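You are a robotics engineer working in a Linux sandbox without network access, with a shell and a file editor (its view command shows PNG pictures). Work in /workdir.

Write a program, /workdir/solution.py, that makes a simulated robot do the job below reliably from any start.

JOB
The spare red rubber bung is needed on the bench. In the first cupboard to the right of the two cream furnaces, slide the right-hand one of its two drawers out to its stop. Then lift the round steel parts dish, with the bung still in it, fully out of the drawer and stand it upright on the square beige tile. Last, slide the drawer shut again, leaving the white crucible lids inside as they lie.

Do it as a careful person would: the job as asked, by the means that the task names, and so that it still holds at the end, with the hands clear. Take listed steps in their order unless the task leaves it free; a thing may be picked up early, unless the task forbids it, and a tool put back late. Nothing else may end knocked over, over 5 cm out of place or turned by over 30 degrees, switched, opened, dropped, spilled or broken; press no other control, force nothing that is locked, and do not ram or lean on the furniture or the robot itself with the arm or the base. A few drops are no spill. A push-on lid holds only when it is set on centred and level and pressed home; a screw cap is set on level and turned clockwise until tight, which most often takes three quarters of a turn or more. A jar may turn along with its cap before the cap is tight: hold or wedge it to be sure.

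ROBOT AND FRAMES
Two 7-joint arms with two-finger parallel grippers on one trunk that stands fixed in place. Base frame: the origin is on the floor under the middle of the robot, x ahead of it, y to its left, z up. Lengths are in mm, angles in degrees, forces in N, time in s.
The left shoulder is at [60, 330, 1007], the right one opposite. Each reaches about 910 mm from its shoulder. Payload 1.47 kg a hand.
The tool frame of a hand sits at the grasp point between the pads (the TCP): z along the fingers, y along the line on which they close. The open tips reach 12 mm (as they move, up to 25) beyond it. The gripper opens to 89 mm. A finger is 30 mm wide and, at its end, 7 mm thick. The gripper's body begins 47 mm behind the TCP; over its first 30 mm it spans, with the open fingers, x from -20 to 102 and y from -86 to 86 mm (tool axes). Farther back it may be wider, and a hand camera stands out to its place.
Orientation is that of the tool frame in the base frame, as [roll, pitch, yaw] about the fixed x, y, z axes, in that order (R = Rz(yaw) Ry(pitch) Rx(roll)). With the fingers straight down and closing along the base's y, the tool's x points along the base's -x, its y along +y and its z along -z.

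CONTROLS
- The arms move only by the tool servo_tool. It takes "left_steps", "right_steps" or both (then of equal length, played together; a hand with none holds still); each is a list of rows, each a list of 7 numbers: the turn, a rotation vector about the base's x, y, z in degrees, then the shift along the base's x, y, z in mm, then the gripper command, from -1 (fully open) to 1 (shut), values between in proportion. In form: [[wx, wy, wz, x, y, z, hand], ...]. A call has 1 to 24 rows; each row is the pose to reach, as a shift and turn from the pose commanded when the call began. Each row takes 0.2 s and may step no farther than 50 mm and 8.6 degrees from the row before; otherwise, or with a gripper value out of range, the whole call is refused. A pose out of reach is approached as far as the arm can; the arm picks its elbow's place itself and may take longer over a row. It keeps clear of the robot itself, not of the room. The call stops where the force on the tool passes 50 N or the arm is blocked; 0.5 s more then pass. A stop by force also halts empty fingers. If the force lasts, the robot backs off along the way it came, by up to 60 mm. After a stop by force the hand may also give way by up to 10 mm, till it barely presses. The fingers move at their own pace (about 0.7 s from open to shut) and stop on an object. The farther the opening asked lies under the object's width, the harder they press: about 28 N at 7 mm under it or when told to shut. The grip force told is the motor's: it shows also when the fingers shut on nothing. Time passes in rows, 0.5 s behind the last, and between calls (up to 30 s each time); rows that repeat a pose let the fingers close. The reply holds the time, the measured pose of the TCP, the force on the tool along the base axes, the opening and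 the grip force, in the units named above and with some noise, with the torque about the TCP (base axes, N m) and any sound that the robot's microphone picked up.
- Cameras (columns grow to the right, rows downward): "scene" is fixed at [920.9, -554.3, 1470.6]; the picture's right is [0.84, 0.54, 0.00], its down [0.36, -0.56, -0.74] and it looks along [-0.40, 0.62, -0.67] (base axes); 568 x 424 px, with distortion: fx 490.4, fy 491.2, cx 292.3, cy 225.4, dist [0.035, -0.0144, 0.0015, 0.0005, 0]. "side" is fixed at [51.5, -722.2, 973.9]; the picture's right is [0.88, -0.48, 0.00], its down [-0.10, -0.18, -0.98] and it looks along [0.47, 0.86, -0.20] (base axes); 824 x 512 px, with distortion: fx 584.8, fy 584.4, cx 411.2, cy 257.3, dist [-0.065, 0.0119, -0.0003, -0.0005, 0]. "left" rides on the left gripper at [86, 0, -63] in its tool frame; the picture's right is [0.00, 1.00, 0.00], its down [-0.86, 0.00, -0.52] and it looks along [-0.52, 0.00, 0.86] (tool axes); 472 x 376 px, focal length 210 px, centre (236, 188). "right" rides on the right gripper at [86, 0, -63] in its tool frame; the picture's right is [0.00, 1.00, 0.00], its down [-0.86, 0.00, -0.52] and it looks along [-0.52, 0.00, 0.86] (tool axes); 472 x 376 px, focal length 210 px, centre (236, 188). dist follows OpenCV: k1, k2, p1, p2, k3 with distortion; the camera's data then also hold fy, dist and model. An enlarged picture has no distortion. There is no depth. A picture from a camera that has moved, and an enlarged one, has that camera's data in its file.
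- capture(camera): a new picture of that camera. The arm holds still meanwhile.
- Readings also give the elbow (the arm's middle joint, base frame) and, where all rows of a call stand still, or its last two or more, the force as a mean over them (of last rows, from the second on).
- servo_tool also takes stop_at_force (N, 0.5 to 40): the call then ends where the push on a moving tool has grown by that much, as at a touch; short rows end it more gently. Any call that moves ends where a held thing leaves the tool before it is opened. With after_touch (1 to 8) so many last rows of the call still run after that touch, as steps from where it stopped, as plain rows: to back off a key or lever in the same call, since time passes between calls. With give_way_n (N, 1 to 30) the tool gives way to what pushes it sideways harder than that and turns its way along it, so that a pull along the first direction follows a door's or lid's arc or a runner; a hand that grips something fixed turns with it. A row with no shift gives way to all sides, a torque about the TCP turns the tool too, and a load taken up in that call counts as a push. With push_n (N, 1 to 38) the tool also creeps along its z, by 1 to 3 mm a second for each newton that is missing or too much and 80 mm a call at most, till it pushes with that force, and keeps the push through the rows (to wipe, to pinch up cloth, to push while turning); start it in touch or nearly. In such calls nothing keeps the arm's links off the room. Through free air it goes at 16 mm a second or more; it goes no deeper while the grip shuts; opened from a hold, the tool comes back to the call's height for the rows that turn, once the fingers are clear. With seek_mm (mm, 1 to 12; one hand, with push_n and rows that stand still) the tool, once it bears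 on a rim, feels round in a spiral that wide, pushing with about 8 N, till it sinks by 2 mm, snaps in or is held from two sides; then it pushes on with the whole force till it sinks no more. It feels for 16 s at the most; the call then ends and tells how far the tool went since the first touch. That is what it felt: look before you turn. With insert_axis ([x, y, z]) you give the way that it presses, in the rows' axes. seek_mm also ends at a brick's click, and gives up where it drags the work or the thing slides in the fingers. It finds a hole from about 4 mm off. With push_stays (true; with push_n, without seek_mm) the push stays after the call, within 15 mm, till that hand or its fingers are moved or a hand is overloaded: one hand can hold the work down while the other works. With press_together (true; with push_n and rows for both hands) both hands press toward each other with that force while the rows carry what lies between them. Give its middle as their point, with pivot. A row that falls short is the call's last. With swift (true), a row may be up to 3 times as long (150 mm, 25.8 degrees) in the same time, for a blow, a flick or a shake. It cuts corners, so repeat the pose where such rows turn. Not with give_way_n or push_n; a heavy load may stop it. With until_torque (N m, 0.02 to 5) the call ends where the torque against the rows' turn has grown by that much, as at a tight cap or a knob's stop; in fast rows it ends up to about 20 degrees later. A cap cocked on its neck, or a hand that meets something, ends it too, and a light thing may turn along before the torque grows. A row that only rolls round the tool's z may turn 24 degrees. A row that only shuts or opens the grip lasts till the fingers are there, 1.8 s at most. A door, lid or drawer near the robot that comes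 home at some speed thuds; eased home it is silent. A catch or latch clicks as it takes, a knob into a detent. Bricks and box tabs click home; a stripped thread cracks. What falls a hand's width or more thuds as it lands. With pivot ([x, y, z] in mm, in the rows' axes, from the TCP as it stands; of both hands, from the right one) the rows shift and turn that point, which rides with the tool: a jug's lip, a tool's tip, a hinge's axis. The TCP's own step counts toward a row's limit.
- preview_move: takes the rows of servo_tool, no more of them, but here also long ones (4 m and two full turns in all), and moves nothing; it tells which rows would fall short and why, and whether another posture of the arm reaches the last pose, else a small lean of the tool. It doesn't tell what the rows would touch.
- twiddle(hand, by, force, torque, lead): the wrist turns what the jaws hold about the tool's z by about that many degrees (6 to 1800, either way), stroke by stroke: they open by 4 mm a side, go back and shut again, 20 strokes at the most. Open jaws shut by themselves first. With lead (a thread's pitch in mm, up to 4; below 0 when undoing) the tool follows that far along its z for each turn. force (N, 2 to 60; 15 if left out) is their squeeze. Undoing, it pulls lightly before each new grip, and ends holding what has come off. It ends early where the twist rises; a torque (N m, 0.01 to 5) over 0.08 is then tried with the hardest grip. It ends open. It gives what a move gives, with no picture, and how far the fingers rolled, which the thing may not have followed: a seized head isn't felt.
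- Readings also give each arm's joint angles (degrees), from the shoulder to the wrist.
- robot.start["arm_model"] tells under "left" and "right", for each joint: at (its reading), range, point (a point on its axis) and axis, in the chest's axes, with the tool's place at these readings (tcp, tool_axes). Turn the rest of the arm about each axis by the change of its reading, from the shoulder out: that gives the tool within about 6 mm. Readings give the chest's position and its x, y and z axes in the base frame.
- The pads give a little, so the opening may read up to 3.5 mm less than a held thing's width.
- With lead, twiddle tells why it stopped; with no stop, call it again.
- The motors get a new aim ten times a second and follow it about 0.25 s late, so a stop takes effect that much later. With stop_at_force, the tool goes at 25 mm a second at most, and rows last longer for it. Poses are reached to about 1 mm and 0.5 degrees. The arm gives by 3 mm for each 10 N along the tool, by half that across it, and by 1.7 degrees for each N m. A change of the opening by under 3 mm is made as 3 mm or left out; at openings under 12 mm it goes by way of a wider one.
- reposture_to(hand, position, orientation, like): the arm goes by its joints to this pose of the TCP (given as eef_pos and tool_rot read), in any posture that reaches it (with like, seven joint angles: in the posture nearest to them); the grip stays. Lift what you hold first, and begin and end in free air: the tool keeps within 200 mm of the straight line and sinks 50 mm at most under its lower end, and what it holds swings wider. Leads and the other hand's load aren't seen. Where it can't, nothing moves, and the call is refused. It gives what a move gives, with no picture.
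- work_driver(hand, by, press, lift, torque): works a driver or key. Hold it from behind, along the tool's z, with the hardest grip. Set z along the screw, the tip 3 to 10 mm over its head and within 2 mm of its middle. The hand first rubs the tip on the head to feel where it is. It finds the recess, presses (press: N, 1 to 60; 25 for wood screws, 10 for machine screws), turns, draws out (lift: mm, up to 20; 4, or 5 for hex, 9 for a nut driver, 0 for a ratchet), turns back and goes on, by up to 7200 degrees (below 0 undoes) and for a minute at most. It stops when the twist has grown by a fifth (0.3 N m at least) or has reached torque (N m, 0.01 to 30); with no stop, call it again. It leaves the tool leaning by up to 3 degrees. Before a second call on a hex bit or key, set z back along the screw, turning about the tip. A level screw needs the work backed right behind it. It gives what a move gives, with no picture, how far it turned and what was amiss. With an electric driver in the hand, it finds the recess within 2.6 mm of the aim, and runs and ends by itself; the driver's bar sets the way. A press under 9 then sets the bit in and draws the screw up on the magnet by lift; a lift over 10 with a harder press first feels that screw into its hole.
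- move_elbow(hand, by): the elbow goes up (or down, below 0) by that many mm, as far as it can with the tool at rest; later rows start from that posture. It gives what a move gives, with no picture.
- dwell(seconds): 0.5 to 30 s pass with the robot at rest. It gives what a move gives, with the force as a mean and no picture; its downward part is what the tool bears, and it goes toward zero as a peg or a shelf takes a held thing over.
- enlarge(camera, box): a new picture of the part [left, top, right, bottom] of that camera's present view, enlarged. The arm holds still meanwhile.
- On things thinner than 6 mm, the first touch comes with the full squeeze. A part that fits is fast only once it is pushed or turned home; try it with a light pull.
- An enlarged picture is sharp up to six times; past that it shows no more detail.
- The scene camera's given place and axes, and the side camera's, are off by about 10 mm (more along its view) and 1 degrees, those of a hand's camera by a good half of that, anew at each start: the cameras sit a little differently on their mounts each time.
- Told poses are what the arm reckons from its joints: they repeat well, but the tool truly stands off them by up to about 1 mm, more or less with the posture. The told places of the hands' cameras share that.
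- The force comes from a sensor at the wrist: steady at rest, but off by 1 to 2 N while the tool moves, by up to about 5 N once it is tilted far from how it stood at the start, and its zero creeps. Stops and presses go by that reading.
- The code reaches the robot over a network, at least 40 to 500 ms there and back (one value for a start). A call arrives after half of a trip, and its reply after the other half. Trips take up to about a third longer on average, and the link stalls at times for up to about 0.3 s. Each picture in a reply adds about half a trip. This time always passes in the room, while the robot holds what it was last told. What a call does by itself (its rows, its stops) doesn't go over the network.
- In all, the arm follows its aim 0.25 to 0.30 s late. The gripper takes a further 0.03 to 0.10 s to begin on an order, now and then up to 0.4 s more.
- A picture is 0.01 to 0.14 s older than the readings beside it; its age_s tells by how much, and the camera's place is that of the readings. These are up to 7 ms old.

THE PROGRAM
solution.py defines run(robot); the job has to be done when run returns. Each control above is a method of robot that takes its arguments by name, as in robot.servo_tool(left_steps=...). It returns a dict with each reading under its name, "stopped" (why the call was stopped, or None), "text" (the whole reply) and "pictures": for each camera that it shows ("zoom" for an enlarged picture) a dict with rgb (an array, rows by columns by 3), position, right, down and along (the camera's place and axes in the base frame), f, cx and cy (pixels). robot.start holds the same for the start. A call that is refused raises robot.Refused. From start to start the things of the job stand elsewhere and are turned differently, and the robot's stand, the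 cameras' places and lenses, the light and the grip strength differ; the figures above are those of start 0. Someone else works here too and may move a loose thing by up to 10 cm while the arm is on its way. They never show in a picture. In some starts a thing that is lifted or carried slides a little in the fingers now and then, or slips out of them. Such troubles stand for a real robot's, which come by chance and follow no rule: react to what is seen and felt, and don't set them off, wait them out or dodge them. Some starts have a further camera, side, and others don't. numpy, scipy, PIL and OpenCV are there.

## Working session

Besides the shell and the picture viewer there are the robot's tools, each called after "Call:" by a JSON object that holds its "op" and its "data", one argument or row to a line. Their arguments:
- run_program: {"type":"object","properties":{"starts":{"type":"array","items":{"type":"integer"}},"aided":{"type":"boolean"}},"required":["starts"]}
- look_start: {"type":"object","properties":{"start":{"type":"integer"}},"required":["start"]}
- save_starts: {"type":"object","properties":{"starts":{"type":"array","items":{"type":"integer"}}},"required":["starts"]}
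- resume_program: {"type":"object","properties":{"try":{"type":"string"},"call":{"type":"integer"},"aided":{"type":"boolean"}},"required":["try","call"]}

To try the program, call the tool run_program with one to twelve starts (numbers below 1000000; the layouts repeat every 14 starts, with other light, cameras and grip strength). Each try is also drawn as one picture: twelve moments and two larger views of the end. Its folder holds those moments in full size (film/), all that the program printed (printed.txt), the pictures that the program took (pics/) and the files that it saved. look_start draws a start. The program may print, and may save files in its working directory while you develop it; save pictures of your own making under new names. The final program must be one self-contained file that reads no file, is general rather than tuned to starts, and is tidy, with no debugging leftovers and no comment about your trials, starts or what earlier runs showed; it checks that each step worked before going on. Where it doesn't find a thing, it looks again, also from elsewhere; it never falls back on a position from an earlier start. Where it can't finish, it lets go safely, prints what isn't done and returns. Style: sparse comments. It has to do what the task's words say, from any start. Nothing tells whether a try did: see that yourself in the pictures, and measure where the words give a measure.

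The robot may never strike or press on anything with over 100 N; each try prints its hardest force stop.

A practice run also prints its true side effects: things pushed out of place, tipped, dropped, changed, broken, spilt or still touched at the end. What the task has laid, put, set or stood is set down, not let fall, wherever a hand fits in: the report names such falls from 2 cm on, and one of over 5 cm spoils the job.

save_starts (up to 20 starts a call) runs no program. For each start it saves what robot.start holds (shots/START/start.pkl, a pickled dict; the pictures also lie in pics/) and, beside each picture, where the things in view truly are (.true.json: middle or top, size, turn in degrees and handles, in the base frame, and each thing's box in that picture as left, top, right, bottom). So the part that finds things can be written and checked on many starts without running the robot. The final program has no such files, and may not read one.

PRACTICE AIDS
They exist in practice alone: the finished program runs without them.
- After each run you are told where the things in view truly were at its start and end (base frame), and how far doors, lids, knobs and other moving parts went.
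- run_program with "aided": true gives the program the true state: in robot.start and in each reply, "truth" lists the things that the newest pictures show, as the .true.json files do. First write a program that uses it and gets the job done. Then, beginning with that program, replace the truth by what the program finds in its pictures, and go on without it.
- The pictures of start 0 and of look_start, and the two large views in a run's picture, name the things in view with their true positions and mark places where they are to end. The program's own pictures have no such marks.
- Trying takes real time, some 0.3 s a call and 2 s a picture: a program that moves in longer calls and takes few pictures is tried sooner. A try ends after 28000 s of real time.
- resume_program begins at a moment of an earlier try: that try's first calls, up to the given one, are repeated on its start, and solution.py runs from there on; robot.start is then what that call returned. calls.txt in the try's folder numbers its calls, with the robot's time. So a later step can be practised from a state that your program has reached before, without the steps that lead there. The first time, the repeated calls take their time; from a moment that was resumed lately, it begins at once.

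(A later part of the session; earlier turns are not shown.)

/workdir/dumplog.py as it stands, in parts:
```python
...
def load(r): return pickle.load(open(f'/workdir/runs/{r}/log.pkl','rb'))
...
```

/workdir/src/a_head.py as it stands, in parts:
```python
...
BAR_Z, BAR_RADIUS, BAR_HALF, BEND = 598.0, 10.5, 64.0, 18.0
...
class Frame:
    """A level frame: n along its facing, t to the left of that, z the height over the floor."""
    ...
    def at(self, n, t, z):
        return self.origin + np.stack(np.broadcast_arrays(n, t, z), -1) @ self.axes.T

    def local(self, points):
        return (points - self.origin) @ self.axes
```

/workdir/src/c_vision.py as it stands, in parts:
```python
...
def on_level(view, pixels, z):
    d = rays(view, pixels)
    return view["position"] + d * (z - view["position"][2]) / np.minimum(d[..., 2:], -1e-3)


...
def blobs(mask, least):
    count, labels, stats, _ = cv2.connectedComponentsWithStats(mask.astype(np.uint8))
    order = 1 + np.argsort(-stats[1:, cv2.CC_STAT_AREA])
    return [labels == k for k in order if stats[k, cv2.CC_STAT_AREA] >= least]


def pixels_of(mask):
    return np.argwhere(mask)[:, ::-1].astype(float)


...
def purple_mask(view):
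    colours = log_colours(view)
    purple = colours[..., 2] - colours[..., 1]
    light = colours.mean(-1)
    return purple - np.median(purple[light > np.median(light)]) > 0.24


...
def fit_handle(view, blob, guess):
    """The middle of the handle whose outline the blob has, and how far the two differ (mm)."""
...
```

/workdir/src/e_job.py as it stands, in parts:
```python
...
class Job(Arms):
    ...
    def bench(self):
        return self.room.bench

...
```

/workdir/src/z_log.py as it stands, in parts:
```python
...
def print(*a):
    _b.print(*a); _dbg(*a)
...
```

```bash
cd /workdir && cat src/e_job.py
```

```text
# ---------------------------------------------------------------- the job

def finger_reach(lean):
    """How far the lowest corner of a shut finger lies under the TCP when it leans edgeways."""
    lean = np.radians(abs(lean))
    return fingertip(0) * np.cos(lean) + 15 * np.sin(lean)


class Pinch:
    """A hold on the dish's wall at a bearing; leaning along the rim lengthens the arm's reach."""

    def __init__(self, bearing, lean, side):
        self.bearing, self.lean = bearing, lean
        self.opening = 20 + abs(lean) / 12
        outward, slope = heading(bearing), np.radians(DISH_SLOPE)
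        down = -UP * np.cos(slope) - outward * np.sin(slope)
        normal = outward * np.cos(slope) - UP * np.sin(slope)
        along_rim = np.cross(normal, down) * np.sign(lean) * min(6.0, abs(lean) / 5)
        rim = outward * (DISH_RADIUS - 3.5 - abs(lean) / 45) + UP * DISH_HEIGHT
        self.rot = turn(normal, lean) @ tool_axes(down, normal * side)
        self.offset = rim + down * (23 - finger_reach(lean)) - along_rim
        self.backing = -34 * down

    def pose(self, foot, spin=0.0, backed=False):
        """The tool's pose when the dish, turned by spin, has its foot there."""
        spun = turn(UP, spin)
        return foot + spun @ (self.offset + self.backing * backed), spun @ self.rot


class Job(Arms):
    def __init__(self, robot):
        super().__init__(robot)
        self.hand = "left"
        self.tile = None
        self.anchored = False
        self.carrying = False
        self.failed_bearings = []

    @property
    def bench(self):
        return self.room.bench

    def plan(self, make_routes, opening, outs=None):
        """The best route, if need be from a fresh posture or for the other hand."""
        for remedy in (None, self.reset_posture, self.change_hands):
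            if remedy:
                remedy()
            for route in self.ranked(self.hand, list(make_routes()), opening, outs)[:1]:
                return route
        raise Failure("neither arm has a clear way")

    def reset_posture(self):
        self.park(self.hand)
        self.state = self.robot.move_elbow(hand=self.hand, by=300)

    def change_hands(self):
        self.hand = other_hand(self.hand)
        self.reset_posture()

    def park(self, hand):
        """Takes a hand out of the way of the drawer, the tile and the other arm."""
        shoulder, outward = self.chains[hand].shoulder, 1 if hand == "left" else -1
        work = [self.bench.at(n, t, 0) for n in (-TRAVEL, -180, 0) for t in (-200, 0, 200)]
        work.append(self.chains[other_hand(hand)].shoulder)
        routes = []
        for angle, spin in itertools.product(range(0, 91, 15), (0, 60, 120)):
            place = level(shoulder + 330 * heading(outward * angle), 1060)
            crowding = max(0, 480 - min(apart(place, w) for w in work)) / 10
            pose = place, gaze(outward * (angle + spin))
            routes += [Route(way, crowding) for way in self.transits(hand, pose, (900, 1060))]
        for route in self.ranked(hand, routes, self.opening[hand])[:1]:
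            self.follow(hand, route.poses)

    # -- looking round

    def glances(self):
        """Pictures of both hands, at first as they stand, then turned on the spot."""
        yield [self.robot.start["pictures"][hand] for hand in HANDS]
        for _ in range(3):
            for hand in HANDS:
                unwinding = -np.sign(self.reading(hand, "joint angles")[6]) * (1 if hand == "left" else -1)
                self.shift(hand, 20 * UP, 35, 35 * unwinding * UP)
            yield [self.picture(hand) for hand in HANDS]

    def views_of_bench(self, t, looks):
        """Pictures from in front of the bench, for each (hand, sideways, swing, tilt) in turn."""
        bench = self.bench
        for hand, sideways, swing, tilt in looks:
            view = self.view_from(hand, [
                (abs(n + 200) / 20 + abs(dt) / 25, (bench.at(n, t + sideways + dt, z), gaze(bench.facing + swing, tilt)))
                for n, dt, z in itertools.product((-120, -200, -280), (-200, -100, 0, 100), (1040, 1100))])
            if view:
                yield view

    def views_down_on(self, points):
        """Pictures from above, of each of these points in turn."""
        for point in points:
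            z = max(point[2] + 190, BENCH_Z + 40)
            stands = [(tilt / 2, (level(point - back * heading(bearing), z), gaze(bearing, tilt)))
                      for bearing in range(0, 360, 30) for back, tilt in ((25, 0), (150, 15), (260, 30))]
            view = self.view_from(self.hand, stands)
            if not view:
                self.reset_posture()
                view = self.view_from(self.hand, stands)
            if view:
                yield view

    def survey(self):
        bench = first_found(map(find_bench, self.glances()), "the bench")
        t = bench.local(self.pose("left")[0])[1]
        self.room = Room(bench, t + 200)
        views = self.views_of_bench(t, [("left", 0, 40, 35), ("left", 100, 65, 35), ("left", -250, 25, 35),
                                        ("left", 350, 50, 35), ("right", -350, 30, 35)])
        furnace_t = first_found((find_furnace(view, bench) for view in views), "the furnace")
        self.room = Room(bench, furnace_t)
        seen = []
        for view in self.views_of_bench(furnace_t - 430, [("left", 0, 0, 25), ("left", 150, -15, 15),
                                                          ("left", -150, 15, 15), ("right", -250, 20, 20)]):
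            seen.append(view)
            drawer = find_drawer(view, bench, furnace_t)
            if drawer:
                break
        else:
            raise Failure("the drawer wasn't found")
        self.room = Room(drawer, furnace_t - bench.local(drawer.origin)[1])
        middle = drawer.at(320, 100, TILE_Z)
        views = itertools.chain(seen, self.views_down_on(drawer.at(250, t, TILE_Z) for t in (100, -150, 350)))
        self.tile = first_found((find_tile(view, drawer, middle, 450) for view in views), "the tile")
        self.hand = min(HANDS, key=lambda h: apart(self.tile.origin, self.chains[h].shoulder))
        self.park(other_hand(self.hand))

    # -- the drawer

    def see_handle(self, view):
        """The middle of the drawer's handle, from which it is also noted how far out it is."""
        for middle in find_handles(view, self.bench):
            if abs(self.bench.local(middle)[1]) < 60:
                if not self.anchored:
                    self.room.bench, self.anchored = Frame(middle, self.bench.facing), True
                self.out = -self.bench.local(middle)[0]
                return middle
        return None

    def views_of_handle(self):
        """Pictures from where the hand is, then from farther back and from either side."""
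        yield self.picture(self.hand)
        position, rot = self.pose(self.hand)
        back = position - 40 * rot[:, 2]
        for place in (back, back + 50 * self.bench.t, back - 50 * self.bench.t):
            if self.ranked(self.hand, [Route([(place, rot), (position, rot)])], self.opening[self.hand]):
                self.follow(self.hand, [(place, rot)])
                yield self.picture(self.hand)

    def locate_handle(self, views):
        return first_found(map(self.see_handle, views), "the drawer's handle")

    def handle_routes(self, target):
        bench = self.bench
        here, there = bench.at(-self.out, 0, BAR_Z), bench.at(-target, 0, BAR_Z)
        for tilt, swing, side in itertools.product((45, 52), (-40, -20, 0, 20, 40), (1, -1)):
            inward = turn(bench.t, tilt) @ bench.n
            across = np.cross(inward, bench.t)
            rot = tool_axes(turn(across, swing) @ inward, across * side)
            look = here - 90 * rot[:, 2]
            for way in self.transits(self.hand, (look - 50 * bench.n, rot), (800, 900)):
                yield Route(way + [(look, rot), (here, rot), (there, rot), (there - 50 * rot[:, 2], rot)],
                            abs(swing) / 8)

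    def front_routes(self, target):
        bench, middle = self.bench, FRONT_N + FRONT_THICK / 2
        for t, lean, side in itertools.product((-120, -60, 0, 60, 120), (-30, 0, 30), (1, -1)):
            rot = turn(bench.n, lean) @ tool_axes(-UP, bench.n * side)
            z = FRONT_TOP - 23 + finger_reach(lean)
            here, there = bench.at(middle - self.out, t, z), bench.at(middle - target, t, z)
            for way in self.transits(self.hand, (here, rot), (780, 900)):
                yield Route(way + [(here + 35 * UP, rot), (here, rot), (there, rot), (there + 80 * UP, rot)],
                            abs(lean) / 8 + abs(t) / 40)

    def slide_by_handle(self, target):
        route = self.plan(lambda: self.handle_routes(target), 42, [self.out] * 5 + [target] * 2)
        self.approach(route.poses[:3], 42)
        bar, rot = self.locate_handle(self.views_of_handle()), route.poses[2][1]
        self.follow(self.hand, [(bar - 45 * rot[:, 2], rot)])
        return self.grip_and_slide((bar, rot), 2 * BAR_RADIUS, target, -(50 if target else 90) * rot[:, 2])

    def slide_by_front(self, target):
        route = self.plan(lambda: self.front_routes(target), 48, [self.out] * 5 + [target] * 2)
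        self.approach(route.poses[:3], 48)
        if self.grip_and_slide(route.poses[3], FRONT_THICK, target, 80 * UP):
            return True
        self.locate_handle(self.views_down_on(self.bench.at(-self.out - 30, t, BAR_Z) for t in (0, 80, -80)))
        return False

    def approach(self, poses, opening):
        self.follow(self.hand, poses[:1])
        self.opening[self.hand] = opening
        self.follow(self.hand, poses[1:])

    def grip_and_slide(self, pose, thickness, target, retreat):
        """Takes hold, slides the drawer and lets go; True if it got there with the hold kept."""
        hand, opening = self.hand, self.opening[self.hand]

        def holds():
            return abs(self.width(hand) - thickness) < 5

        done = self.move(hand, pose, 5, stop_at_force=6)
        if done:
            self.set_opening(hand, 0)
            done = holds() and self.slide_to(target) and holds()
            self.set_opening(hand, opening)
        self.shift(hand, retreat, 20)
        return done

    def slide(self, target, pace, **options):
        before = self.pose(self.hand)[0]
        free = self.shift(self.hand, self.bench.n * (self.out - target), pace, **options)
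        self.out -= (self.pose(self.hand)[0] - before) @ self.bench.n
        return free

    def slide_to(self, target):
        """Slides the held drawer, slowly at both ends of its travel, where it feels for the stop."""
        way = np.sign(target - self.out)
        if way > 0 and self.out < 20:
            self.slide(30, 2)
        if 0 < target < TRAVEL:
            self.slide(target, 10, give_way_n=8)
            return abs(self.out - target) < 25
        if abs(target - self.out) > 30:
            self.slide(target - 18 * way, 10, give_way_n=8)
        for force in (12, 24, 38):
            met = not self.slide(target + (15 + force) * way, 2, stop_at_force=force)
            if met and (target - self.out) * way < 2:
                return True
        return met and (target - self.out) * way < 6

    def persist(self, action, target):
        if not any(action(target) for _ in range(3)):
            raise Failure("the drawer couldn't be slid")

    def open_drawer(self):
        self.persist(self.slide_by_handle, HANDOVER)
        self.persist(self.slide_by_front, TRAVEL)

    def shut_and_check(self, target):
        felt_home = self.slide_by_handle(target)
        self.locate_handle(self.views_of_handle())
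        return felt_home and self.out < 5

    def shut_drawer(self):
        self.persist(self.slide_by_front, HANDOVER)
        self.persist(self.shut_and_check, 0.0)

    # -- the dish

    def off_tile_centre(self, point):
        return np.abs(self.tile.local(point)[:2]).max()

    def surface(self, point):
        if self.off_tile_centre(point) < TILE_SIDE / 2:
            return TILE_Z
        return BENCH_Z if self.bench.local(point)[0] > EDGE_N else FLOOR_Z

    def see_tile(self, view):
        tile = find_tile(view, self.bench, self.tile.origin, 140)
        self.tile = tile or self.tile
        return tile

    def search_dish(self, hint):
        """The feet of the dish and of the bung, looked for at the hint first."""
        in_drawer = [self.bench.at(n - self.out, t, FLOOR_Z) for n, t in ((220, 0), (150, -90), (150, 90))]
        on_bench = [self.tile.origin, self.bench.at(120, 0, 0)]
        for view in self.views_down_on(level(p, self.surface(p)) for p in [hint] + in_drawer + on_bench):
            tile = self.see_tile(view) if view["position"][2] > TILE_Z + 130 else None
            found = find_dish(view, self.surface)
            if found and (tile or found[0][2] == FLOOR_Z or apart(found[0], self.tile.origin) > 250):
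                return found
        raise Failure("the dish wasn't found upright with the bung in it")

    def set_downs(self, pinch, fallback=False):
        """Ways to stand the dish on the tile, or else short of it: (cost, foot, spin)."""
        homeward = azimuth(self.chains[self.hand].shoulder - self.tile.origin)
        spin = homeward - azimuth(pinch.offset - 247 * pinch.rot[:, 2])
        ways = [(0, 0), (30, 0), (-30, 0), (60, 0), (-60, 0), (0, 12), (0, 24)] + [(0, 160)] * fallback
        for swing, nearer in ways:
            foot = self.tile.origin + nearer * heading(homeward)
            if self.bench.local(foot)[0] > EDGE_N + DISH_RADIUS:
                yield nearer * 1.2, level(foot, self.surface(foot)), spin + swing

    def dish_routes(self, dish, bung):
        picks = []
        for lean, side, bearing in itertools.product((0, 25, -25, 45, -45), (1, -1), range(0, 360, 20)):
            pinch = Pinch(bearing, lean, side)
            if lean and pinch.rot[2, 0] < 0:  # the camera would hang low
                continue
            cost = 4 * max(0, (bung - dish) @ heading(bearing) - 2)
            cost += 15 * sum(heading(bearing) @ heading(b) > 0.8 for b in self.failed_bearings)
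            hover = pinch.pose(dish, backed=True)
            for way in self.transits(self.hand, hover, (max(860, hover[0][2] + 30),)):
                picks.append(Route(way + [hover, pinch.pose(dish), pinch.pose(level(dish, CARRY_Z))],
                                   cost, pinch=pinch))
        picks = self.ranked(self.hand, picks, 25)
        distance = apart(self.tile.origin, self.chains[self.hand].shoulder)
        for lean in (0, 25, 45):
            stretch = max(0, distance - 720 - 1.7 * lean)
            for pick in [p for p in picks if abs(p.pinch.lean) == lean][:16]:
                for cost, foot, spin in self.set_downs(pick.pinch):
                    poses = [pick.pinch.pose(level(foot, CARRY_Z), spin), pick.pinch.pose(foot, spin)]
                    yield Route(pick.poses + poses, pick.cost + cost + (lean + stretch) / 5, pinch=pick.pinch)

    def holds_dish(self):
        self.carrying = 2 < self.width(self.hand) < 14
        return self.carrying

    def take_dish(self, dish, route):
        hand, pinch = self.hand, route.pinch
        self.approach(route.poses[:3], pinch.opening)
        dish = fit_rim(self.picture(hand), dish, 10)
        if dish is None:
            return False
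        self.follow(hand, [pinch.pose(dish, backed=True)])
        self.move(hand, pinch.pose(dish), 4, stop_at_force=4)
        if np.linalg.norm(self.pose(hand)[0] - pinch.pose(dish)[0]) < 6:
            self.set_opening(hand, 0)
            if self.holds_dish():
                return True
        self.failed_bearings.append(pinch.bearing)
        self.release(pinch)
        return False

    def carry(self, pose, pace=30):
        """Moves with the dish; False if it has left the fingers."""
        arrived = self.move(self.hand, pose, pace)
        if self.holds_dish() and not arrived:
            raise Failure("the arm was held up with the dish")
        return self.carrying

    def aim_at_tile(self, pinch):
        """Brings the dish over the tile as it lies now; gives the tool's height for setting down."""
        hand = self.hand
        for _ in range(5):
            position, rot = self.pose(hand)
            if not self.see_tile(self.picture(hand)):
                if not self.carry((position + 60 * UP - 40 * unit(level(position - self.chains[hand].shoulder, 0)), rot)):
                    return None
                continue
            routes = [Route([pinch.pose(level(foot, CARRY_Z), spin), pinch.pose(foot, spin)], cost)
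                      for cost, foot, spin in self.set_downs(pinch, fallback=True)]
            for route in routes:
                route.cost += np.linalg.norm(route.poses[0][0] - position) / 3
            over, down = first_found(self.ranked(hand, routes, 25), "a way to the tile").poses
            if not self.carry(over):
                return None
            if apart(over[0], position) < 25:
                return down[0][2]
        raise Failure("the tile wasn't found again")

    def lower(self, z):
        """Lowers the dish till it bears, which is expected with the tool at height z."""
        for force in (3, 5, 8):
            drop = self.pose(self.hand)[0][2] - z
            touched = not self.shift(self.hand, -(drop + 14) * UP, 2, stop_at_force=force)
            if touched and self.pose(self.hand)[0][2] < z + 5:
                break
        return touched

    def release(self, pinch):
        backing = self.pose(self.hand)[1] @ pinch.rot.T @ pinch.backing
        self.set_opening(self.hand, pinch.opening)
        self.carrying = False
        self.shift(self.hand, backing, 8)
        self.shift(self.hand, 40 * UP, 20)

    def bring_dish(self, dish, bung):
        """One go at standing the dish on the tile; gives where to look for it afterwards."""
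        route = self.plan(lambda: self.dish_routes(dish, bung), 25)
        hand, pinch = self.hand, route.pinch
        if not self.take_dish(dish, route):
            return dish
        position, rot = self.pose(hand)
        z = None
        if (self.carry((position + 20 * UP, rot), 7) and self.carry((level(position, route.poses[4][0][2]), rot))
                and self.carry(route.poses[5])):
            z = self.aim_at_tile(pinch)
        if z is not None and not self.lower(z) and self.holds_dish():
            raise Failure("nothing was felt under the dish")
        position, rot = self.pose(hand)
        self.release(pinch)
        return position - rot @ pinch.rot.T @ pinch.offset

    def move_dish(self):
        dish, bung = self.search_dish(self.bench.at(220 - self.out, 0, FLOOR_Z))
        for _ in range(6):
            dish, bung = self.search_dish(self.bring_dish(dish, bung))
            if self.off_tile_centre(dish) < TILE_SIDE / 2 - DISH_RADIUS:
                return
        raise Failure("the dish couldn't be brought onto the tile")

    def let_go_safely(self):
        """Sets down the dish if it is held, opens a shut hand and draws it back."""
        hand = self.hand
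        if self.carrying:
            position = self.pose(hand)[0]
            self.shift(hand, -(position[2] - self.surface(position) - 15) * UP, 4, stop_at_force=4)
        if self.opening[hand] == 0:
            self.set_opening(hand, self.width(hand) + 16)
            self.shift(hand, 60 * (UP if self.carrying else -self.pose(hand)[1][:, 2]), 10, stop_at_force=10)


def run(robot):
    job = Job(robot)
    steps = [("finding the drawer and the tile", job.survey), ("opening the drawer", job.open_drawer),
             ("standing the dish on the tile", job.move_dish), ("shutting the drawer", job.shut_drawer)]
    for k, (_, step) in enumerate(steps):
        try:
            step()
        except (Failure, robot.Refused) as trouble:
            print(f"Not done: {', '.join(name for name, _ in steps[k:])} ({trouble}).")
            with contextlib.suppress(robot.Refused):
                job.let_go_safely()
            return
    print("The dish stands on the tile with the bung in it, and the drawer is shut.")
```

```bash
cd /workdir && cat dumplog.py dev.py | head -90; cat runs/008_start3/debug.txt | cut -c1-220 | head -150
```

```text
import sys,pickle,cv2,numpy as np
def load(r): return pickle.load(open(f'/workdir/runs/{r}/log.pkl','rb'))
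def sheet(items,cols,name='a',W=472,gamma=1.0):
    ims=[]
    for im,label in items:
        im=np.ascontiguousarray(im[:,:,::-1]); im=(255*(im/255.)**gamma).astype(np.uint8)
        im=cv2.resize(im,(W,int(W*im.shape[0]/im.shape[1])),interpolation=cv2.INTER_AREA if W<im.shape[1] else cv2.INTER_CUBIC); cv2.putText(im,label,(4,14),0,0.5,(0,255,255),1); ims.append(im)
    h=max(i.shape[0] for i in ims); ims=[np.pad(i,((0,h-i.shape[0]),(0,0),(0,0))) for i in ims]
    while len(ims)%cols: ims.append(np.zeros_like(ims[0]))
    cv2.imwrite(f'/workdir/view/{name}.png',np.vstack([np.hstack(ims[i:i+cols]) for i in range(0,len(ims),cols)]))
if __name__=='__main__':
    items=[]
    for a in sys.argv[3:]:
        r,ks=a.split(':'); L=load(r)['log']
        for k in ks.split(','): items.append((L[int(k)]['view']['rgb'],f'{r} {k}'))
    sheet(items,int(sys.argv[1]),W=int(sys.argv[2]))
import sys,time,pickle; sys.path.insert(0,'/workdir')
from tools import start,truth,save
from dumplog import load,sheet
exec(''.join(open('/workdir/src/'+f).read() for f in ('a_head.py','b_plan.py','c_vision.py')))
np.set_printoptions(precision=1,suppress=True,linewidth=190)
def thing(tr,name): return next((x for x in (tr or []) if name in x['name']),None)
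def true_bench(i):
    d=truth(i%14)['right furnace right drawer']
    return Frame(d['handles'][0],azimuth(-np.array(d['axis'])))
def calibrated(r):
    """log entries with 'v' = view with the fingertip calibration"""
    D=load(r); L=D['log']; sh={}
    for e in L:
        if 'bar' in e['who'][0] and e['hand'] not in sh: sh[e['hand']]=find_lens_shift(e['view'],e['width'])[0]
    for e in L:
        v=dict(e['view']); R=np.column_stack([v['right'],v['down'],v['along']])@LENS_AXES
        v['tool']=(v['position']-R@LENS,R); v['width']=e['width']
        v['position']=v['position']+R@sh.get(e['hand'],np.zeros(3)); e['v']=v
    return L
def ortho_rgb(v,c,half,step):
    g=np.arange(-half,half,step); P=np.asarray(c)+np.stack([*np.meshgrid(g,-g),np.zeros((len(g),)*2)],-1)
    uv=project(v,P).astype(np.float32); return cv2.remap(v['rgb'],uv[...,0],uv[...,1],cv2.INTER_CUBIC)
OLD=['006_start0','006_start3','006_start5','006_start6','005_start1','006_start2']
    SEE find_bench Frame([468.9 477.2] 45.5)
  PLAN left view_from 72 -> 20 gap 92 margin 31 q [ 18. -52.   4. 150. -31.  92. -72.] 
  3.8 l 13  [365.6, 467.2, 1086.1] F [-0.1, 0.2, -0.2] w 88.8 0.1 q [-26 -28   2 124   1  84  55]   
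  9.2 l 22  [280.8, 381.4, 1039.6] F [-2.0, 0.5, 0.5] w 88.8 0.1 q [ 19 -52   3 150 -31  92 -72]   
  PIC 0 ['view_from', 'views_of_bench', '<genexpr>'] lens [-5.2  4.7 11.3] 0.67 [('tile', [614.0, 768.0, 794.0], 0)]
    SEE find_furnace 598.79
  PLAN left view_from 72 -> 66 gap 78 margin 28 q [  31.  -87.  -12.  147.  -38.  108. -121.] 
  12.6 l 6  [208.5, 453.4, 1099.9] F [-1.3, 0.6, 0.3] w 88.8 0.1 q [  31  -87  -12  147  -38  108 -121]   
  PIC 1 ['view_from', 'views_of_bench', 'survey'] lens [-5.2  4.7 11.3] 0.67 [('tile', [614.0, 768.0, 794.0], 0)]
    SEE find_handles ([474.1 484.6 598. ], [195.  761.3 598. ])
    SEE find_drawer Frame([474.1 484.6] 45.3)
    SEE find_tile Frame([607.6 755.8] 70.0)
  PLAN right park 126 -> 73 gap 199 margin 38 q [   5.  -30.  -15.  129.   -8.   81. -112.] 
  18.5 r 13  [378.3, -415.6, 1059.8] F [0.8, 0.0, -0.3] w 88.8 0.1 q [   5  -30  -15  129   -8   81 -112]   
  PLAN left plan 120 -> 19 gap 29 margin 21 q [  66.   48.  -34.  146.  -63.   22. -114.] 
  22.2 l 12  [418.8, 384.7, 900.3] F [-2.5, 1.2, 0.8] w 42.5 0.0 q [  63  -19  -45  151  -69   71 -154]   
  25.0 l 8  [453.6, 420.7, 657.2] F [-3.0, 1.1, 0.6] w 42.5 0.1 q [  51   51  -44  136  -76   16 -122]   
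  PIC 2 ['views_of_handle', 'first_found', 'locate_handle'] lens [-5.2  4.7 11.3] 0.67 [('tile', [614.0, 768.0, 794.0], 0)]
    SEE find_handles ([471.3 492.9 598. ])
  27.1 l 2  [461.6, 460.9, 628.0] F [-2.5, 1.3, 0.9] w 42.5 0.0 q [  47   61  -46  130  -84    9 -113]   
  29.8 l 9 {'stop': 6} [470.2, 492.4, 598.2] F [-3.6, -0.2, 0.5] w 42.0 0.1 q [  43   71  -47  122  -92    4 -103]   
  31.5 l 1  [471.3, 492.6, 598.7] F [-1.8, -1.3, 2.0] w 21.5 27.4 q [  43   70  -47  122  -91    4 -104]   
  35.5 l 15  [452.3, 473.3, 598.6] F [1.6, 2.2, 0.9] w 21.5 26.7 q [  47   69  -46  126  -92    6 -101]   
  39.2 l 14 {'give': 8} [358.3, 379.4, 598.8] F [0.5, 3.4, 1.6] w 21.5 26.6 q [  60   58  -35  141  -78   17 -101]   
  41.1 l 1  [357.8, 379.2, 598.7] F [-4.1, 0.2, -0.2] w 42.0 0.0 q [  60   58  -35  141  -79   16 -101]   
  42.7 l 3  [344.8, 342.0, 631.6] F [-2.7, 1.2, 0.3] w 42.0 0.0 q [  62   47  -32  146  -69   25 -109]   
  PLAN left plan 180 -> 5 gap 48 margin 20 q [ 87.  -2. -61. 161.  -4.  20. -15.] 
  46.5 l 13  [345.2, 341.1, 780.0] F [-2.7, 1.2, 0.5] w 42.0 0.2 q [ 85   3 -58 160 -65  51 -32]   
  49.7 l 11  [480.6, 330.9, 779.8] F [-0.1, 0.4, -0.1] w 48.0 0.1 q [ 45  15 -43 138  20  32 -59]   
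  51.1 l 2  [479.7, 331.0, 712.5] F [-0.5, -0.5, 0.1] w 48.0 0.1 q [ 36  27 -32 137  36  24 -71]   
  53.5 l 7 {'stop': 6} [480.2, 330.9, 678.2] F [-0.1, 0.3, -0.3] w 48.0 0.0 q [ 31  33 -25 135  42  20 -76]   
  55.1 l 1  [478.4, 329.6, 678.3] F [-2.4, -3.3, 2.5] w 16.0 27.0 q [ 30  33 -25 135  42  20 -76]   
  59.9 l 19 {'give': 8} [353.1, 204.1, 678.4] F [1.7, 3.9, -0.1] w 16.0 26.7 q [ 48  22 -14 154  50   6 -60]   
  63.4 l 13 {'stop': 12} [334.7, 185.5, 678.3] F [0.6, 4.4, 0.3] w 16.0 27.3 q [ 51  22 -12 155  51   6 -56]   
  65.4 l 12 {'stop': 12} [333.8, 184.9, 678.3] F [-0.5, 0.7, -0.3] w 16.0 26.9 q [ 51  22 -12 155  51   5 -56] the force on the tool changed   
  67.0 l 1  [334.4, 183.7, 678.2] F [-0.3, 0.2, -0.3] w 47.5 0.0 q [ 51  22 -12 155  51   6 -55]   
  68.8 l 4  [333.7, 183.9, 758.3] F [-0.1, 0.5, 0.1] w 48.0 0.1 q [ 78  -2 -51 162  -4  20 -13]   
  PLAN left view_from 108 -> 77 gap 98 margin 25 q [ 45. -18. -58. 153. -25.  40.   8.] 
  70.3 l 2  [334.5, 184.3, 799.9] F [0.2, 0.5, -0.7] w 47.5 0.2 q [ 73 -16 -49 160 -22  32   0]   
  72.8 l 7  [394.2, 390.4, 828.5] F [0.5, -0.1, -0.2] w 88.8 0.1 q [ 48 -20 -60 153 -27  40  10]   
  PIC 3 ['view_from', 'views_down_on', 'search_dish'] lens [-5.2  4.7 11.3] 0.67 [('dish', [403.0, 297.0, 554.0], 0), ('tile', [614.0, 768.0, 794.0], 0), ('bung', [403.0, 296.0, 554.0], 0)]
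    SEE fit_rim [404.6 299.7 537. ]
    SEE find_dish ([404.6 299.7 537. ], [405.6 300.1 537. ])
  PLAN left dish_routes 324 -> 44 gap 47 margin 28 q [  67.  -59.  -73.  149.  -49.   62. -139.] 0
  PLAN left plan 273 -> 169 gap 30 margin 28 q [-14.  47. -26.  77.   8.  54. -28.] 0
  78.4 l 13  [394.8, 389.6, 859.5] F [-0.3, 0.2, -0.1] w 88.8 0.0 q [ 28 -19 -39 152 -17  45 103]   
  80.8 l 7  [428.0, 340.0, 860.1] F [0.2, 0.1, -0.5] w 19.5 0.1 q [ 29  -5 -35 140   9  53 138]   
  83.4 l 8  [428.2, 339.6, 605.8] F [0.6, -0.4, -0.7] w 19.5 0.0 q [ 15  42 -14 132  60  25  95]   
  PIC 4 ['take_dish', 'bring_dish', 'move_dish'] lens [-5.2  4.7 11.3] 0.67 [('dish', [403.0, 297.0, 554.0], 0), ('tile', [614.0, 768.0, 794.0], 0), ('bung', [403.0, 296.0, 554.0], 0)]
    SEE fit_rim [401.6 296.5 537. ]
  85.4 l 1  [424.4, 337.8, 606.9] F [0.5, 0.3, -0.5] w 19.5 0.1 q [ 15  42 -14 132  60  24  95]   
  88.2 l 9 {'stop': 4} [421.7, 330.3, 573.1] F [0.3, 0.0, -0.7] w 19.5 0.0 q [ 12  48 -10 129  66  21  91]   
  89.8 l 1  [421.6, 329.3, 573.9] F [-0.4, -0.4, 4.7] w 6.5 26.6 q [ 12  48 -10 129  65  22  91]   
  91.3 l 3  [421.0, 330.7, 592.5] F [0.5, 0.3, -1.3] w 6.0 25.8 q [ 14  44 -12 132  63  22  93]   
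  94.3 l 10  [421.2, 329.3, 870.9] F [0.3, -0.2, -1.2] w 6.0 26.1 q [ 31  -8 -36 141   8  54 140]   
  99.2 l 19  [613.3, 716.6, 870.8] F [-0.8, 0.3, -0.7] w 4.8 25.5 q [-16  44 -23  75   5  58 -26]   
  PIC 5 ['aim_at_tile', 'bring_dish', 'move_dish'] lens [-5.2  4.7 11.3] 0.67 [('dish', [607.0, 754.0, 843.0], 5), ('tile', [614.0, 768.0, 794.0], 0), ('bung', [607.0, 755.0, 843.0], 5)]
    SEE find_tile Frame([614.3 768.3] 70.0)
  PLAN left aim_at_tile 8 -> 8 gap 60 margin 47 q [-18.  50. -22.  71.   6.  56. -27.] 
  101.5 l 1  [619.8, 730.0, 871.5] F [-1.1, 0.4, -0.1] w 4.8 25.3 q [-18  47 -23  69   6  61 -27]   
  105.1 l 13 {'stop': 3} [620.3, 730.1, 846.6] F [-1.3, 0.0, 1.6] w 4.8 25.1 q [-18  49 -22  70   6  58 -27]   
  106.8 l 12 {'stop': 3} [620.2, 729.3, 845.1] F [-1.1, 0.1, 1.7] w 4.8 25.4 q [-18  49 -22  71   6  57 -26] the force on the tool changed   
  108.8 l 12 {'stop': 5} [620.5, 730.4, 844.8] F [-0.9, 0.5, 1.9] w 4.8 25.3 q [-18  49 -22  71   6  57 -27] the force on the tool changed   
  110.8 l 12 {'stop': 8} [620.4, 729.9, 844.2] F [-0.3, 1.0, 1.8] w 4.8 25.9 q [-17  49 -22  72   5  56 -26] the force on the tool changed   
  112.2 l 1  [620.2, 729.3, 843.3] F [-1.0, 0.7, 0.2] w 20.0 0.0 q [-18  49 -22  71   6  57 -26]   
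  114.2 l 5  [621.0, 722.2, 876.4] F [-0.9, 0.4, -0.5] w 20.0 0.1 q [-17  46 -23  70   5  61 -26]   
  115.6 l 2  [620.4, 721.9, 915.9] F [-0.7, 0.4, -0.7] w 20.0 0.0 q [-17  44 -23  67   4  66 -26]   
  PLAN left view_from 108 -> 17 gap 133 margin 44 q [ -17.   26.   -7.   82.  -12.   67. -110.] 
  119.3 l 13  [614.7, 619.3, 990.2] F [-1.0, 1.0, -0.2] w 88.8 0.0 q [ -18   26   -6   81  -12   68 -110]   
  PIC 6 ['view_from', 'views_down_on', 'search_dish'] lens [-5.2  4.7 11.3] 0.67 [('dish', [614.0, 767.0, 817.0], 0), ('tile', [614.0, 768.0, 794.0], 0), ('bung', [614.0, 768.0, 817.0], 0)]
    SEE find_tile Frame([614.6 763.8] 68.0)
    SEE fit_rim [615.4 763.8 800. ]
    SEE find_dish ([615.4 763.8 800. ], [615.4 761.8 800. ])
  PLAN left plan 180 -> 9 gap 48 margin 20 q [-22.  15.  21. 139. -12.  27. -36.] 
  124.8 l 16  [336.5, 184.8, 780.2] F [-0.6, 0.7, -0.6] w 48.0 0.1 q [ 10  -7  19 161   4  25 -19]   
  126.2 l 2  [337.3, 185.1, 712.9] F [0.3, 0.5, -0.1] w 48.0 0.0 q [ 10  11  14 160 -15  10  -7]   
  128.6 l 7 {'stop': 6} [335.5, 186.7, 678.2] F [-0.5, 0.4, -0.3] w 48.0 0.0 q [ 19  20   3 158 -22   2   0]   
  130.1 l 1  [334.8, 185.6, 678.5] F [-2.1, -1.3, 2.0] w 16.0 26.6 q [ 19  20   3 158 -22   2  -1]   
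  135.3 l 21 {'give': 8} [478.3, 329.5, 678.6] F [-2.1, -3.3, 1.2] w 16.0 26.5 q [-14  29  11 137 -20  15 -30]   
  137.1 l 1  [478.8, 330.0, 678.6] F [-0.2, 0.5, -0.4] w 48.0 0.1 q [-14  29  11 137 -20  15 -30]   
  139.1 l 4  [479.2, 331.3, 758.1] F [0.2, 0.5, -0.4] w 48.0 0.0 q [-21  15  20 140 -11  26 -37]   
  PLAN left plan 120 -> 33 gap 23 margin 41 q [  7.  53.  -0. 114. -71.  60.  43.] 
  142.9 l 13  [479.9, 331.5, 800.4] F [0.0, 0.5, -0.6] w 48.0 0.1 q [ -8   7   8 139  -2  33  56]   
  146.4 l 13  [329.1, 267.5, 799.5] F [-3.1, 1.2, -0.2] w 42.0 0.1 q [ 19  19  22 137 -41  81  44]   
  148.6 l 5  [364.6, 303.3, 646.5] F [-3.1, 0.7, -0.1] w 42.0 0.1 q [ 18  47  13 126 -57  69  56]   
  PIC 7 ['views_of_handle', 'first_found', 'locate_handle'] lens [-5.2  4.7 11.3] 0.67 [('tile', [614.0, 768.0, 794.0], 0)]
    SEE find_handles ()
  PLAN left views_of_handle 1 -> 1 gap 71 margin 55 q [ 18.  47.  13. 126. -57.  69.  56.] 
  150.6 l 2  [367.4, 268.9, 668.8] F [-2.7, 1.1, 0.1] w 42.0 0.1 q [ 20  45  16 124 -53  73  54]   
  PIC 8 ['views_of_handle', 'first_found', 'locate_handle'] lens [-5.2  4.7 11.3] 0.67 [('tile', [614.0, 768.0, 794.0], 0)]
    SEE find_handles ([362.8 383.7 598. ])
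  152.9 l 3  [366.6, 346.2, 621.9] F [-2.6, 0.7, 0.3] w 42.0 0.0 q [ 15  50   9 127 -64  65  58]   
  155.7 l 9 {'stop': 6} [362.3, 381.9, 598.3] F [-4.7, -1.4, 1.7] w 42.0 0.0 q [ 14  54   5 127 -70  61  60]   
  157.3 l 1  [362.6, 383.7, 597.9] F [-2.8, 0.2, 0.2] w 21.5 26.8 q [ 14  54   5 128 -70  60  60]   
  161.1 l 14 {'give': 8} [457.5, 478.7, 597.6] F [-4.8, -2.3, 2.2] w 21.5 26.5 q [  6  57  -3 115 -75  56  47]   
  165.0 l 24 {'stop': 12} [472.3, 493.4, 597.8] F [-2.2, 0.3, 0.0] w 21.5 26.9 q [  4  58  -4 112 -76  55  45] the force on the tool changed   
  166.4 l 1  [471.4, 493.4, 598.0] F [-3.8, -0.2, -0.3] w 42.0 0.0 q [  4  58  -4 113 -76  55  45]   
  168.4 l 5  [477.8, 418.2, 647.1] F [-2.5, 1.3, 0.1] w 42.0 0.1 q [ 10  50   1 115 -67  63  42]   
  PIC 9 ['views_of_handle', 'first_found', 'locate_handle'] lens [-5.2  4.7 11.3] 0.67 [('tile', [614.0, 768.0, 794.0], 0)]
    SEE find_handles ()
  PLAN left views_of_handle 1 -> 1 gap 63 margin 66 q [ 10.  50.   1. 115. -67.  63.  42.] 
  170.5 l 2  [481.3, 385.4, 668.8] F [-2.8, 0.8, 0.1] w 42.0 0.1 q [ 12  47   4 115 -63  66  40]   
  PIC 10 ['views_of_handle', 'first_found', 'locate_handle'] lens [-5.2  4.7 11.3] 0.67 [('tile', [614.0, 768.0, 794.0], 0)]
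    SEE find_handles ([472.5 494.4 598. ])
The dish stands on the tile with the bung in it, and the drawer is shut.
```

```bash
cd /workdir && for s in 0 6 12; do echo == $s; grep -E "SEE|PLAN|PIC" runs/008_start$s/debug.txt | cut -c1-200; done
```

```text
== 0
    SEE find_bench Frame([347.4 335.5] 44.0)
  PLAN left view_from 72 -> 26 gap 65 margin 34 q [ 54.  -3.   5. 110. -20. 102. -36.] 
  PIC 0 ['view_from', 'views_of_bench', '<genexpr>'] lens [ 1.5  0.3 -1.8] 0.77 [('tile', [810.0, 414.0, 794.0], 0)]
    SEE find_furnace 197.59
  PLAN left view_from 72 -> 36 gap 45 margin 71 q [ 52.  -8.   6. 106. -24.  87. -76.] 
  PIC 1 ['view_from', 'views_of_bench', 'survey'] lens [ 1.5  0.3 -1.8] 0.77 [('tile', [810.0, 414.0, 794.0], 0)]
    SEE find_handles ([370.8 309.7 598. ], [649.5  30.6 598. ])
    SEE find_drawer Frame([649.5  30.6] 44.6)
    SEE find_tile Frame([809.5 407.6] 14.0)
  PLAN right park 126 -> 78 gap 44 margin 29 q [  15.  -68.  -48.  124.  -46.  108. -130.] 
  PLAN left plan 120 -> 36 gap 31 margin 29 q [  55.   73.    4.   64.  -54.   67. -136.] 
  PIC 2 ['views_of_handle', 'first_found', 'locate_handle'] lens [ 1.5  0.3 -1.8] 0.77 [('tile', [810.0, 414.0, 794.0], 0)]
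    SEE find_handles ([650.1  33.6 598. ])
  PLAN left plan 180 -> 19 gap 48 margin 44 q [56. 46. -3. 85.  3. 49.  7.] 
  PLAN left view_from 108 -> 57 gap 102 margin 54 q [43. 45. -7. 76.  5. 60.  6.] 
  PIC 3 ['view_from', 'views_down_on', 'search_dish'] lens [ 1.5  0.3 -1.8] 0.77 [('dish', [536.0, -207.0, 554.0], 0), ('tile', [810.0, 414.0, 794.0], 0), ('bung', [535.0, -208.0, 554.0], 0)]
    SEE fit_rim [ 535.9 -207.1  537. ]
    SEE find_dish ([ 535.9 -207.1  537. ], [ 536.7 -207.1  537. ])
  PLAN left dish_routes 324 -> 27 gap 39 margin 43 q [46. 34. -1. 96. 14. 23.  6.] -25
  PLAN left plan 189 -> 164 gap 39 margin 43 q [ 15.  46. -27.  88.  25.  24.  27.] -25
  PIC 4 ['take_dish', 'bring_dish', 'move_dish'] lens [ 1.5  0.3 -1.8] 0.77 [('dish', [536.0, -207.0, 554.0], 0), ('tile', [810.0, 414.0, 794.0], 0), ('bung', [535.0, -208.0, 554.0], 0)]
    SEE fit_rim [ 535.1 -207.9  537. ]
  PIC 5 ['aim_at_tile', 'bring_dish', 'move_dish'] lens [ 1.5  0.3 -1.8] 0.77 [('dish', [811.0, 411.0, 849.0], 3), ('tile', [810.0, 414.0, 794.0], 0), ('bung', [810.0, 410.0, 849.0], 3)]
    SEE find_tile Frame([811.4 416.3] 14.0)
  PLAN left aim_at_tile 8 -> 8 gap 60 margin 64 q [ 14.  46. -27.  87.  25.  24.  27.] 
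  PLAN left view_from 108 -> 13 gap 104 margin 58 q [ 15.  33. -47.  81.  39.  70. 113.] 
  PIC 6 ['view_from', 'views_down_on', 'search_dish'] lens [ 1.5  0.3 -1.8] 0.77 [('dish', [814.0, 419.0, 817.0], 0), ('tile', [810.0, 414.0, 794.0], 0), ('bung', [812.0, 418.0, 817.0], 0)]
    SEE find_tile Frame([809.9 413.9] 12.0)
    SEE fit_rim [814.7 418.2 800. ]
    SEE find_dish ([814.7 418.2 800. ], [810.5 418.2 800. ])
  PLAN left plan 180 -> 19 gap 48 margin 59 q [ 37.  46.  -1.  85.   1.  49. -10.] 
  PLAN left plan 120 -> 44 gap 31 margin 39 q [ 57.  72. -24.  74. -33.  44.  30.] 
  PIC 7 ['views_of_handle', 'first_found', 'locate_handle'] lens [ 1.5  0.3 -1.8] 0.77 [('tile', [810.0, 414.0, 794.0], 0)]
    SEE find_handles ([539.3 -77.3 598. ])
  PIC 8 ['views_of_handle', 'first_found', 'locate_handle'] lens [ 1.5  0.3 -1.8] 0.77 [('tile', [810.0, 414.0, 794.0], 0)]
    SEE find_handles ([649.6  32.9 598. ], [371.6 316.7 598. ])
== 6
    SEE find_bench Frame([ 473.1 -489.9] -46.0)
  PLAN left view_from 72 -> 42 gap 235 margin 36 q [  45.   20.    5.   81.  -30.   56. -126.] 
  PIC 0 ['view_from', 'views_of_bench', '<genexpr>'] lens [ 4.9 -4.7  5.5] 0.75 [('tile', [685.0, -544.0, 794.0], 0)]
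    SEE find_furnace 674.74
  PLAN left view_from 72 -> 18 gap 80 margin 27 q [  53.   32.   20.   71.  -24.   57. -148.] 
  PIC 1 ['view_from', 'views_of_bench', 'survey'] lens [ 4.9 -4.7  5.5] 0.75 [('tile', [685.0, -544.0, 794.0], 0)]
    SEE find_handles ([ 780.2 -192.4  598. ], [ 499.5 -474.9  598. ], [ 148.4 -829.4  598. ])
    SEE find_drawer Frame([ 499.5 -474.9] -45.2)
    SEE find_tile Frame([ 691.8 -546.5] 28.0)
  PLAN left park 126 -> 62 gap 81 margin 27 q [   8.  -31.  -18.  129.   -9.   81. -111.] 
  PLAN right plan 120 -> 11 gap 23 margin 44 q [ -2.  58.  29. 120. -73.  82.  59.] 
  PIC 2 ['views_of_handle', 'first_found', 'locate_handle'] lens [-7.6  1.3  3.4] 0.69 [('tile', [685.0, -544.0, 794.0], 0)]
    SEE find_handles ([ 493.5 -471.9  598. ])
  PLAN right plan 180 -> 15 gap 48 margin 26 q [ -5.   4.  32. 155.  -6.  21. -12.] 
  PLAN right view_from 108 -> 73 gap 103 margin 24 q [-16.  -8.  12. 151.   3.  36. -36.] 
  PIC 3 ['view_from', 'views_down_on', 'search_dish'] lens [-7.6  1.3  3.4] 0.69 [('dish', [256.0, -362.0, 554.0], 0), ('tile', [685.0, -544.0, 794.0], 0), ('bung', [255.0, -361.0, 554.0], 0)]
    SEE fit_rim [ 255.9 -361.5  537. ]
    SEE find_dish ([ 255.9 -361.5  537. ], [ 256.9 -360.3  537. ])
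  PLAN right dish_routes 324 -> 22 gap 41 margin 16 q [ -8. -29.  -4. 159.  -0.  63. -82.] 0
  PLAN right plan 154 -> 92 gap 41 margin 16 q [-15.  40. -14.  85.  26.  54.   9.] 0
  PIC 4 ['take_dish', 'bring_dish', 'move_dish'] lens [-7.6  1.3  3.4] 0.69 [('dish', [256.0, -362.0, 554.0], 0), ('tile', [685.0, -544.0, 794.0], 0), ('bung', [255.0, -361.0, 554.0], 0)]
    SEE fit_rim [ 256.9 -358.9  537. ]
  PIC 5 ['aim_at_tile', 'bring_dish', 'move_dish'] lens [-7.6  1.3  3.4] 0.69 [('dish', [692.0, -549.0, 850.0], 4), ('tile', [685.0, -544.0, 794.0], 0), ('bung', [693.0, -548.0, 850.0], 4)]
    SEE find_tile Frame([ 685.5 -547.5] 28.0)
  PLAN right aim_at_tile 7 -> 7 gap 60 margin 61 q [-17.  38. -11.  87.  24.  52.   9.] 
  PLAN right view_from 108 -> 41 gap 131 margin 31 q [ -8.  44. -27.  53.  18.  86.  91.] 
  PIC 6 ['view_from', 'views_down_on', 'search_dish'] lens [-7.6  1.3  3.4] 0.69 [('dish', [685.0, -549.0, 817.0], 0), ('tile', [685.0, -544.0, 794.0], 0), ('bung', [686.0, -548.0, 817.0], 0)]
    SEE find_tile Frame([ 685.4 -543. ] 28.0)
    SEE fit_rim [ 686.5 -547.5  800. ]
    SEE find_dish ([ 686.5 -547.5  800. ], [ 684.7 -548.7  800. ])
  PLAN right plan 180 -> 15 gap 48 margin 25 q [  5.  17.  -2. 135.   1.  28. -43.] 
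  PLAN right plan 120 -> 40 gap 24 margin 36 q [   8.   55.    1.  109.  -68.   63. -139.] 
  PIC 7 ['views_of_handle', 'first_found', 'locate_handle'] lens [-7.6  1.3  3.4] 0.69 [('tile', [685.0, -544.0, 794.0], 0)]
    SEE find_handles ([ 382.8 -362.   598. ])
  PIC 8 ['views_of_handle', 'first_found', 'locate_handle'] lens [-7.6  1.3  3.4] 0.69 [('tile', [685.0, -544.0, 794.0], 0)]
    SEE find_handles ([ 493.1 -472.2  598. ])
== 12
    SEE find_bench Frame([579.    5.1] 0.5)
  PLAN left view_from 72 -> 33 gap 150 margin 25 q [ 58. -49. -17. 140. -48.  88. -91.] 
  PIC 0 ['view_from', 'views_of_bench', '<genexpr>'] lens [-6.8  0.8  6.8] 0.75 [('tile', [739.0, 183.0, 794.0], 0)]
    SEE find_furnace 671.89
  PLAN left view_from 72 -> 38 gap 142 margin 40 q [  73.  -60.  -28.  139.  -45.   83. -125.] 
  PIC 1 ['view_from', 'views_of_bench', 'survey'] lens [-6.8  0.8  6.8] 0.75 [('tile', [739.0, 183.0, 794.0], 0)]
    SEE find_handles ([579.7  58.5 598. ], [581.7 453.4 598. ])
    SEE find_drawer Frame([579.7  58.5] -0.0)
    SEE find_tile Frame([736.2 178.6] 22.0)
  PLAN right park 126 -> 76 gap 100 margin 34 q [   5.  -58.  -48.  125.  -40.  100. -138.] 
  PLAN left plan 120 -> 28 gap 29 margin 28 q [ 77.  48. -18. 124. -74.  37.  54.] 
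  PIC 2 ['views_of_handle', 'first_found', 'locate_handle'] lens [-6.8  0.8  6.8] 0.75 [('tile', [739.0, 183.0, 794.0], 0)]
    SEE find_handles ([583.6  65.9 598. ])
  PLAN left plan 180 -> 75 gap 46 margin 35 q [ 52.  10.   4. 146.  -2.  24. -32.] 
  PLAN left view_from 108 -> 62 gap 57 margin 34 q [ 40.  14.  -4. 124.   2.  42. -25.] 
  PIC 3 ['view_from', 'views_down_on', 'search_dish'] lens [-6.8  0.8  6.8] 0.75 [('dish', [336.0, -25.0, 554.0], 0), ('tile', [739.0, 183.0, 794.0], 0), ('bung', [335.0, -25.0, 554.0], 0)]
    SEE fit_rim [337.6 -21.1 537. ]
    SEE find_dish ([337.6 -21.1 537. ], [338.  -21.7 537. ])
  PLAN left dish_routes 324 -> 41 gap 41 margin 50 q [ 42.   5.  -1. 128.  17.  50. -20.] 0
  PLAN left plan 287 -> 211 gap 41 margin 50 q [ 18.  46. -17.  76.  29.  58.   9.] 0
  PIC 4 ['take_dish', 'bring_dish', 'move_dish'] lens [-6.8  0.8  6.8] 0.75 [('dish', [336.0, -25.0, 554.0], 0), ('tile', [739.0, 183.0, 794.0], 0), ('bung', [335.0, -25.0, 554.0], 0)]
    SEE fit_rim [337.8 -23.1 537. ]
  PIC 5 ['aim_at_tile', 'bring_dish', 'move_dish'] lens [-6.8  0.8  6.8] 0.75 [('dish', [737.0, 179.0, 850.0], 4), ('tile', [739.0, 183.0, 794.0], 0), ('bung', [736.0, 179.0, 850.0], 4)]
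    SEE find_tile Frame([740.3 184.5] 22.0)
  PLAN left aim_at_tile 7 -> 7 gap 60 margin 51 q [ 17.  46. -17.  75.  29.  58.   9.] 
  PLAN left view_from 108 -> 22 gap 129 margin 48 q [ 27.  25. -38.  88.  31.  69. 102.] 
  PIC 6 ['view_from', 'views_down_on', 'search_dish'] lens [-6.8  0.8  6.8] 0.75 [('dish', [741.0, 185.0, 817.0], 0), ('tile', [739.0, 183.0, 794.0], 0), ('bung', [741.0, 184.0, 817.0], 0)]
    SEE find_tile Frame([734.8 182.1] 24.0)
    SEE fit_rim [737.7 183.6 800. ]
    SEE find_dish ([737.7 183.6 800. ], [736.5 184.2 800. ])
  PLAN left plan 180 -> 43 gap 43 margin 30 q [ 48.  29. -10. 115.   8.  36. 122.] 
  PLAN left plan 120 -> 22 gap 29 margin 41 q [ 50.  55. -10. 104. -84.  38.  41.] 
  PIC 7 ['views_of_handle', 'first_found', 'locate_handle'] lens [-6.8  0.8  6.8] 0.75 [('tile', [739.0, 183.0, 794.0], 0)]
    SEE find_handles ([429.1  65.8 598. ])
  PIC 8 ['views_of_handle', 'first_found', 'locate_handle'] lens [-6.8  0.8  6.8] 0.75 [('tile', [739.0, 183.0, 794.0], 0)]
    SEE find_handles ([583.3  65.8 598. ])
```

```bash
cd /workdir && python3 dumplog.py 2 472 008_start3:7,8,9,10 && cat > /tmp/h.py <<'E'
from dev import *
L=load('008_start3')['log']
for k in (7,8,9,10):
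    e=L[k]; v=e['v']; bench=Frame(*e['bench'])
    for blob in blobs(purple_mask(v),60):
        p=bench.local(on_level(v,pixels_of(blob),BAR_Z)); lo,hi=p.min(0),p.max(0)
        guess = Frame(bench.at(lo[0] + BAR_RADIUS, (lo[1] + hi[1]) / 2, 0), bench.facing)
        m,mis=fit_handle(v,blob,guess)
        print(k,blob.sum(),lo,hi,m,mis)
E
PYTHONPATH=/workdir python3 /tmp/h.py
```

```text
Traceback (most recent call last):
  File "/tmp/h.py", line 1, in <module>
    from dev import *
  File "/workdir/dev.py", line 2, in <module>
    from tools import start,truth,save
  File "/workdir/tools.py", line 1, in <module>
    import pickle, json, glob, numpy as np, cv2
ModuleNotFoundError: No module named 'cv2'
```

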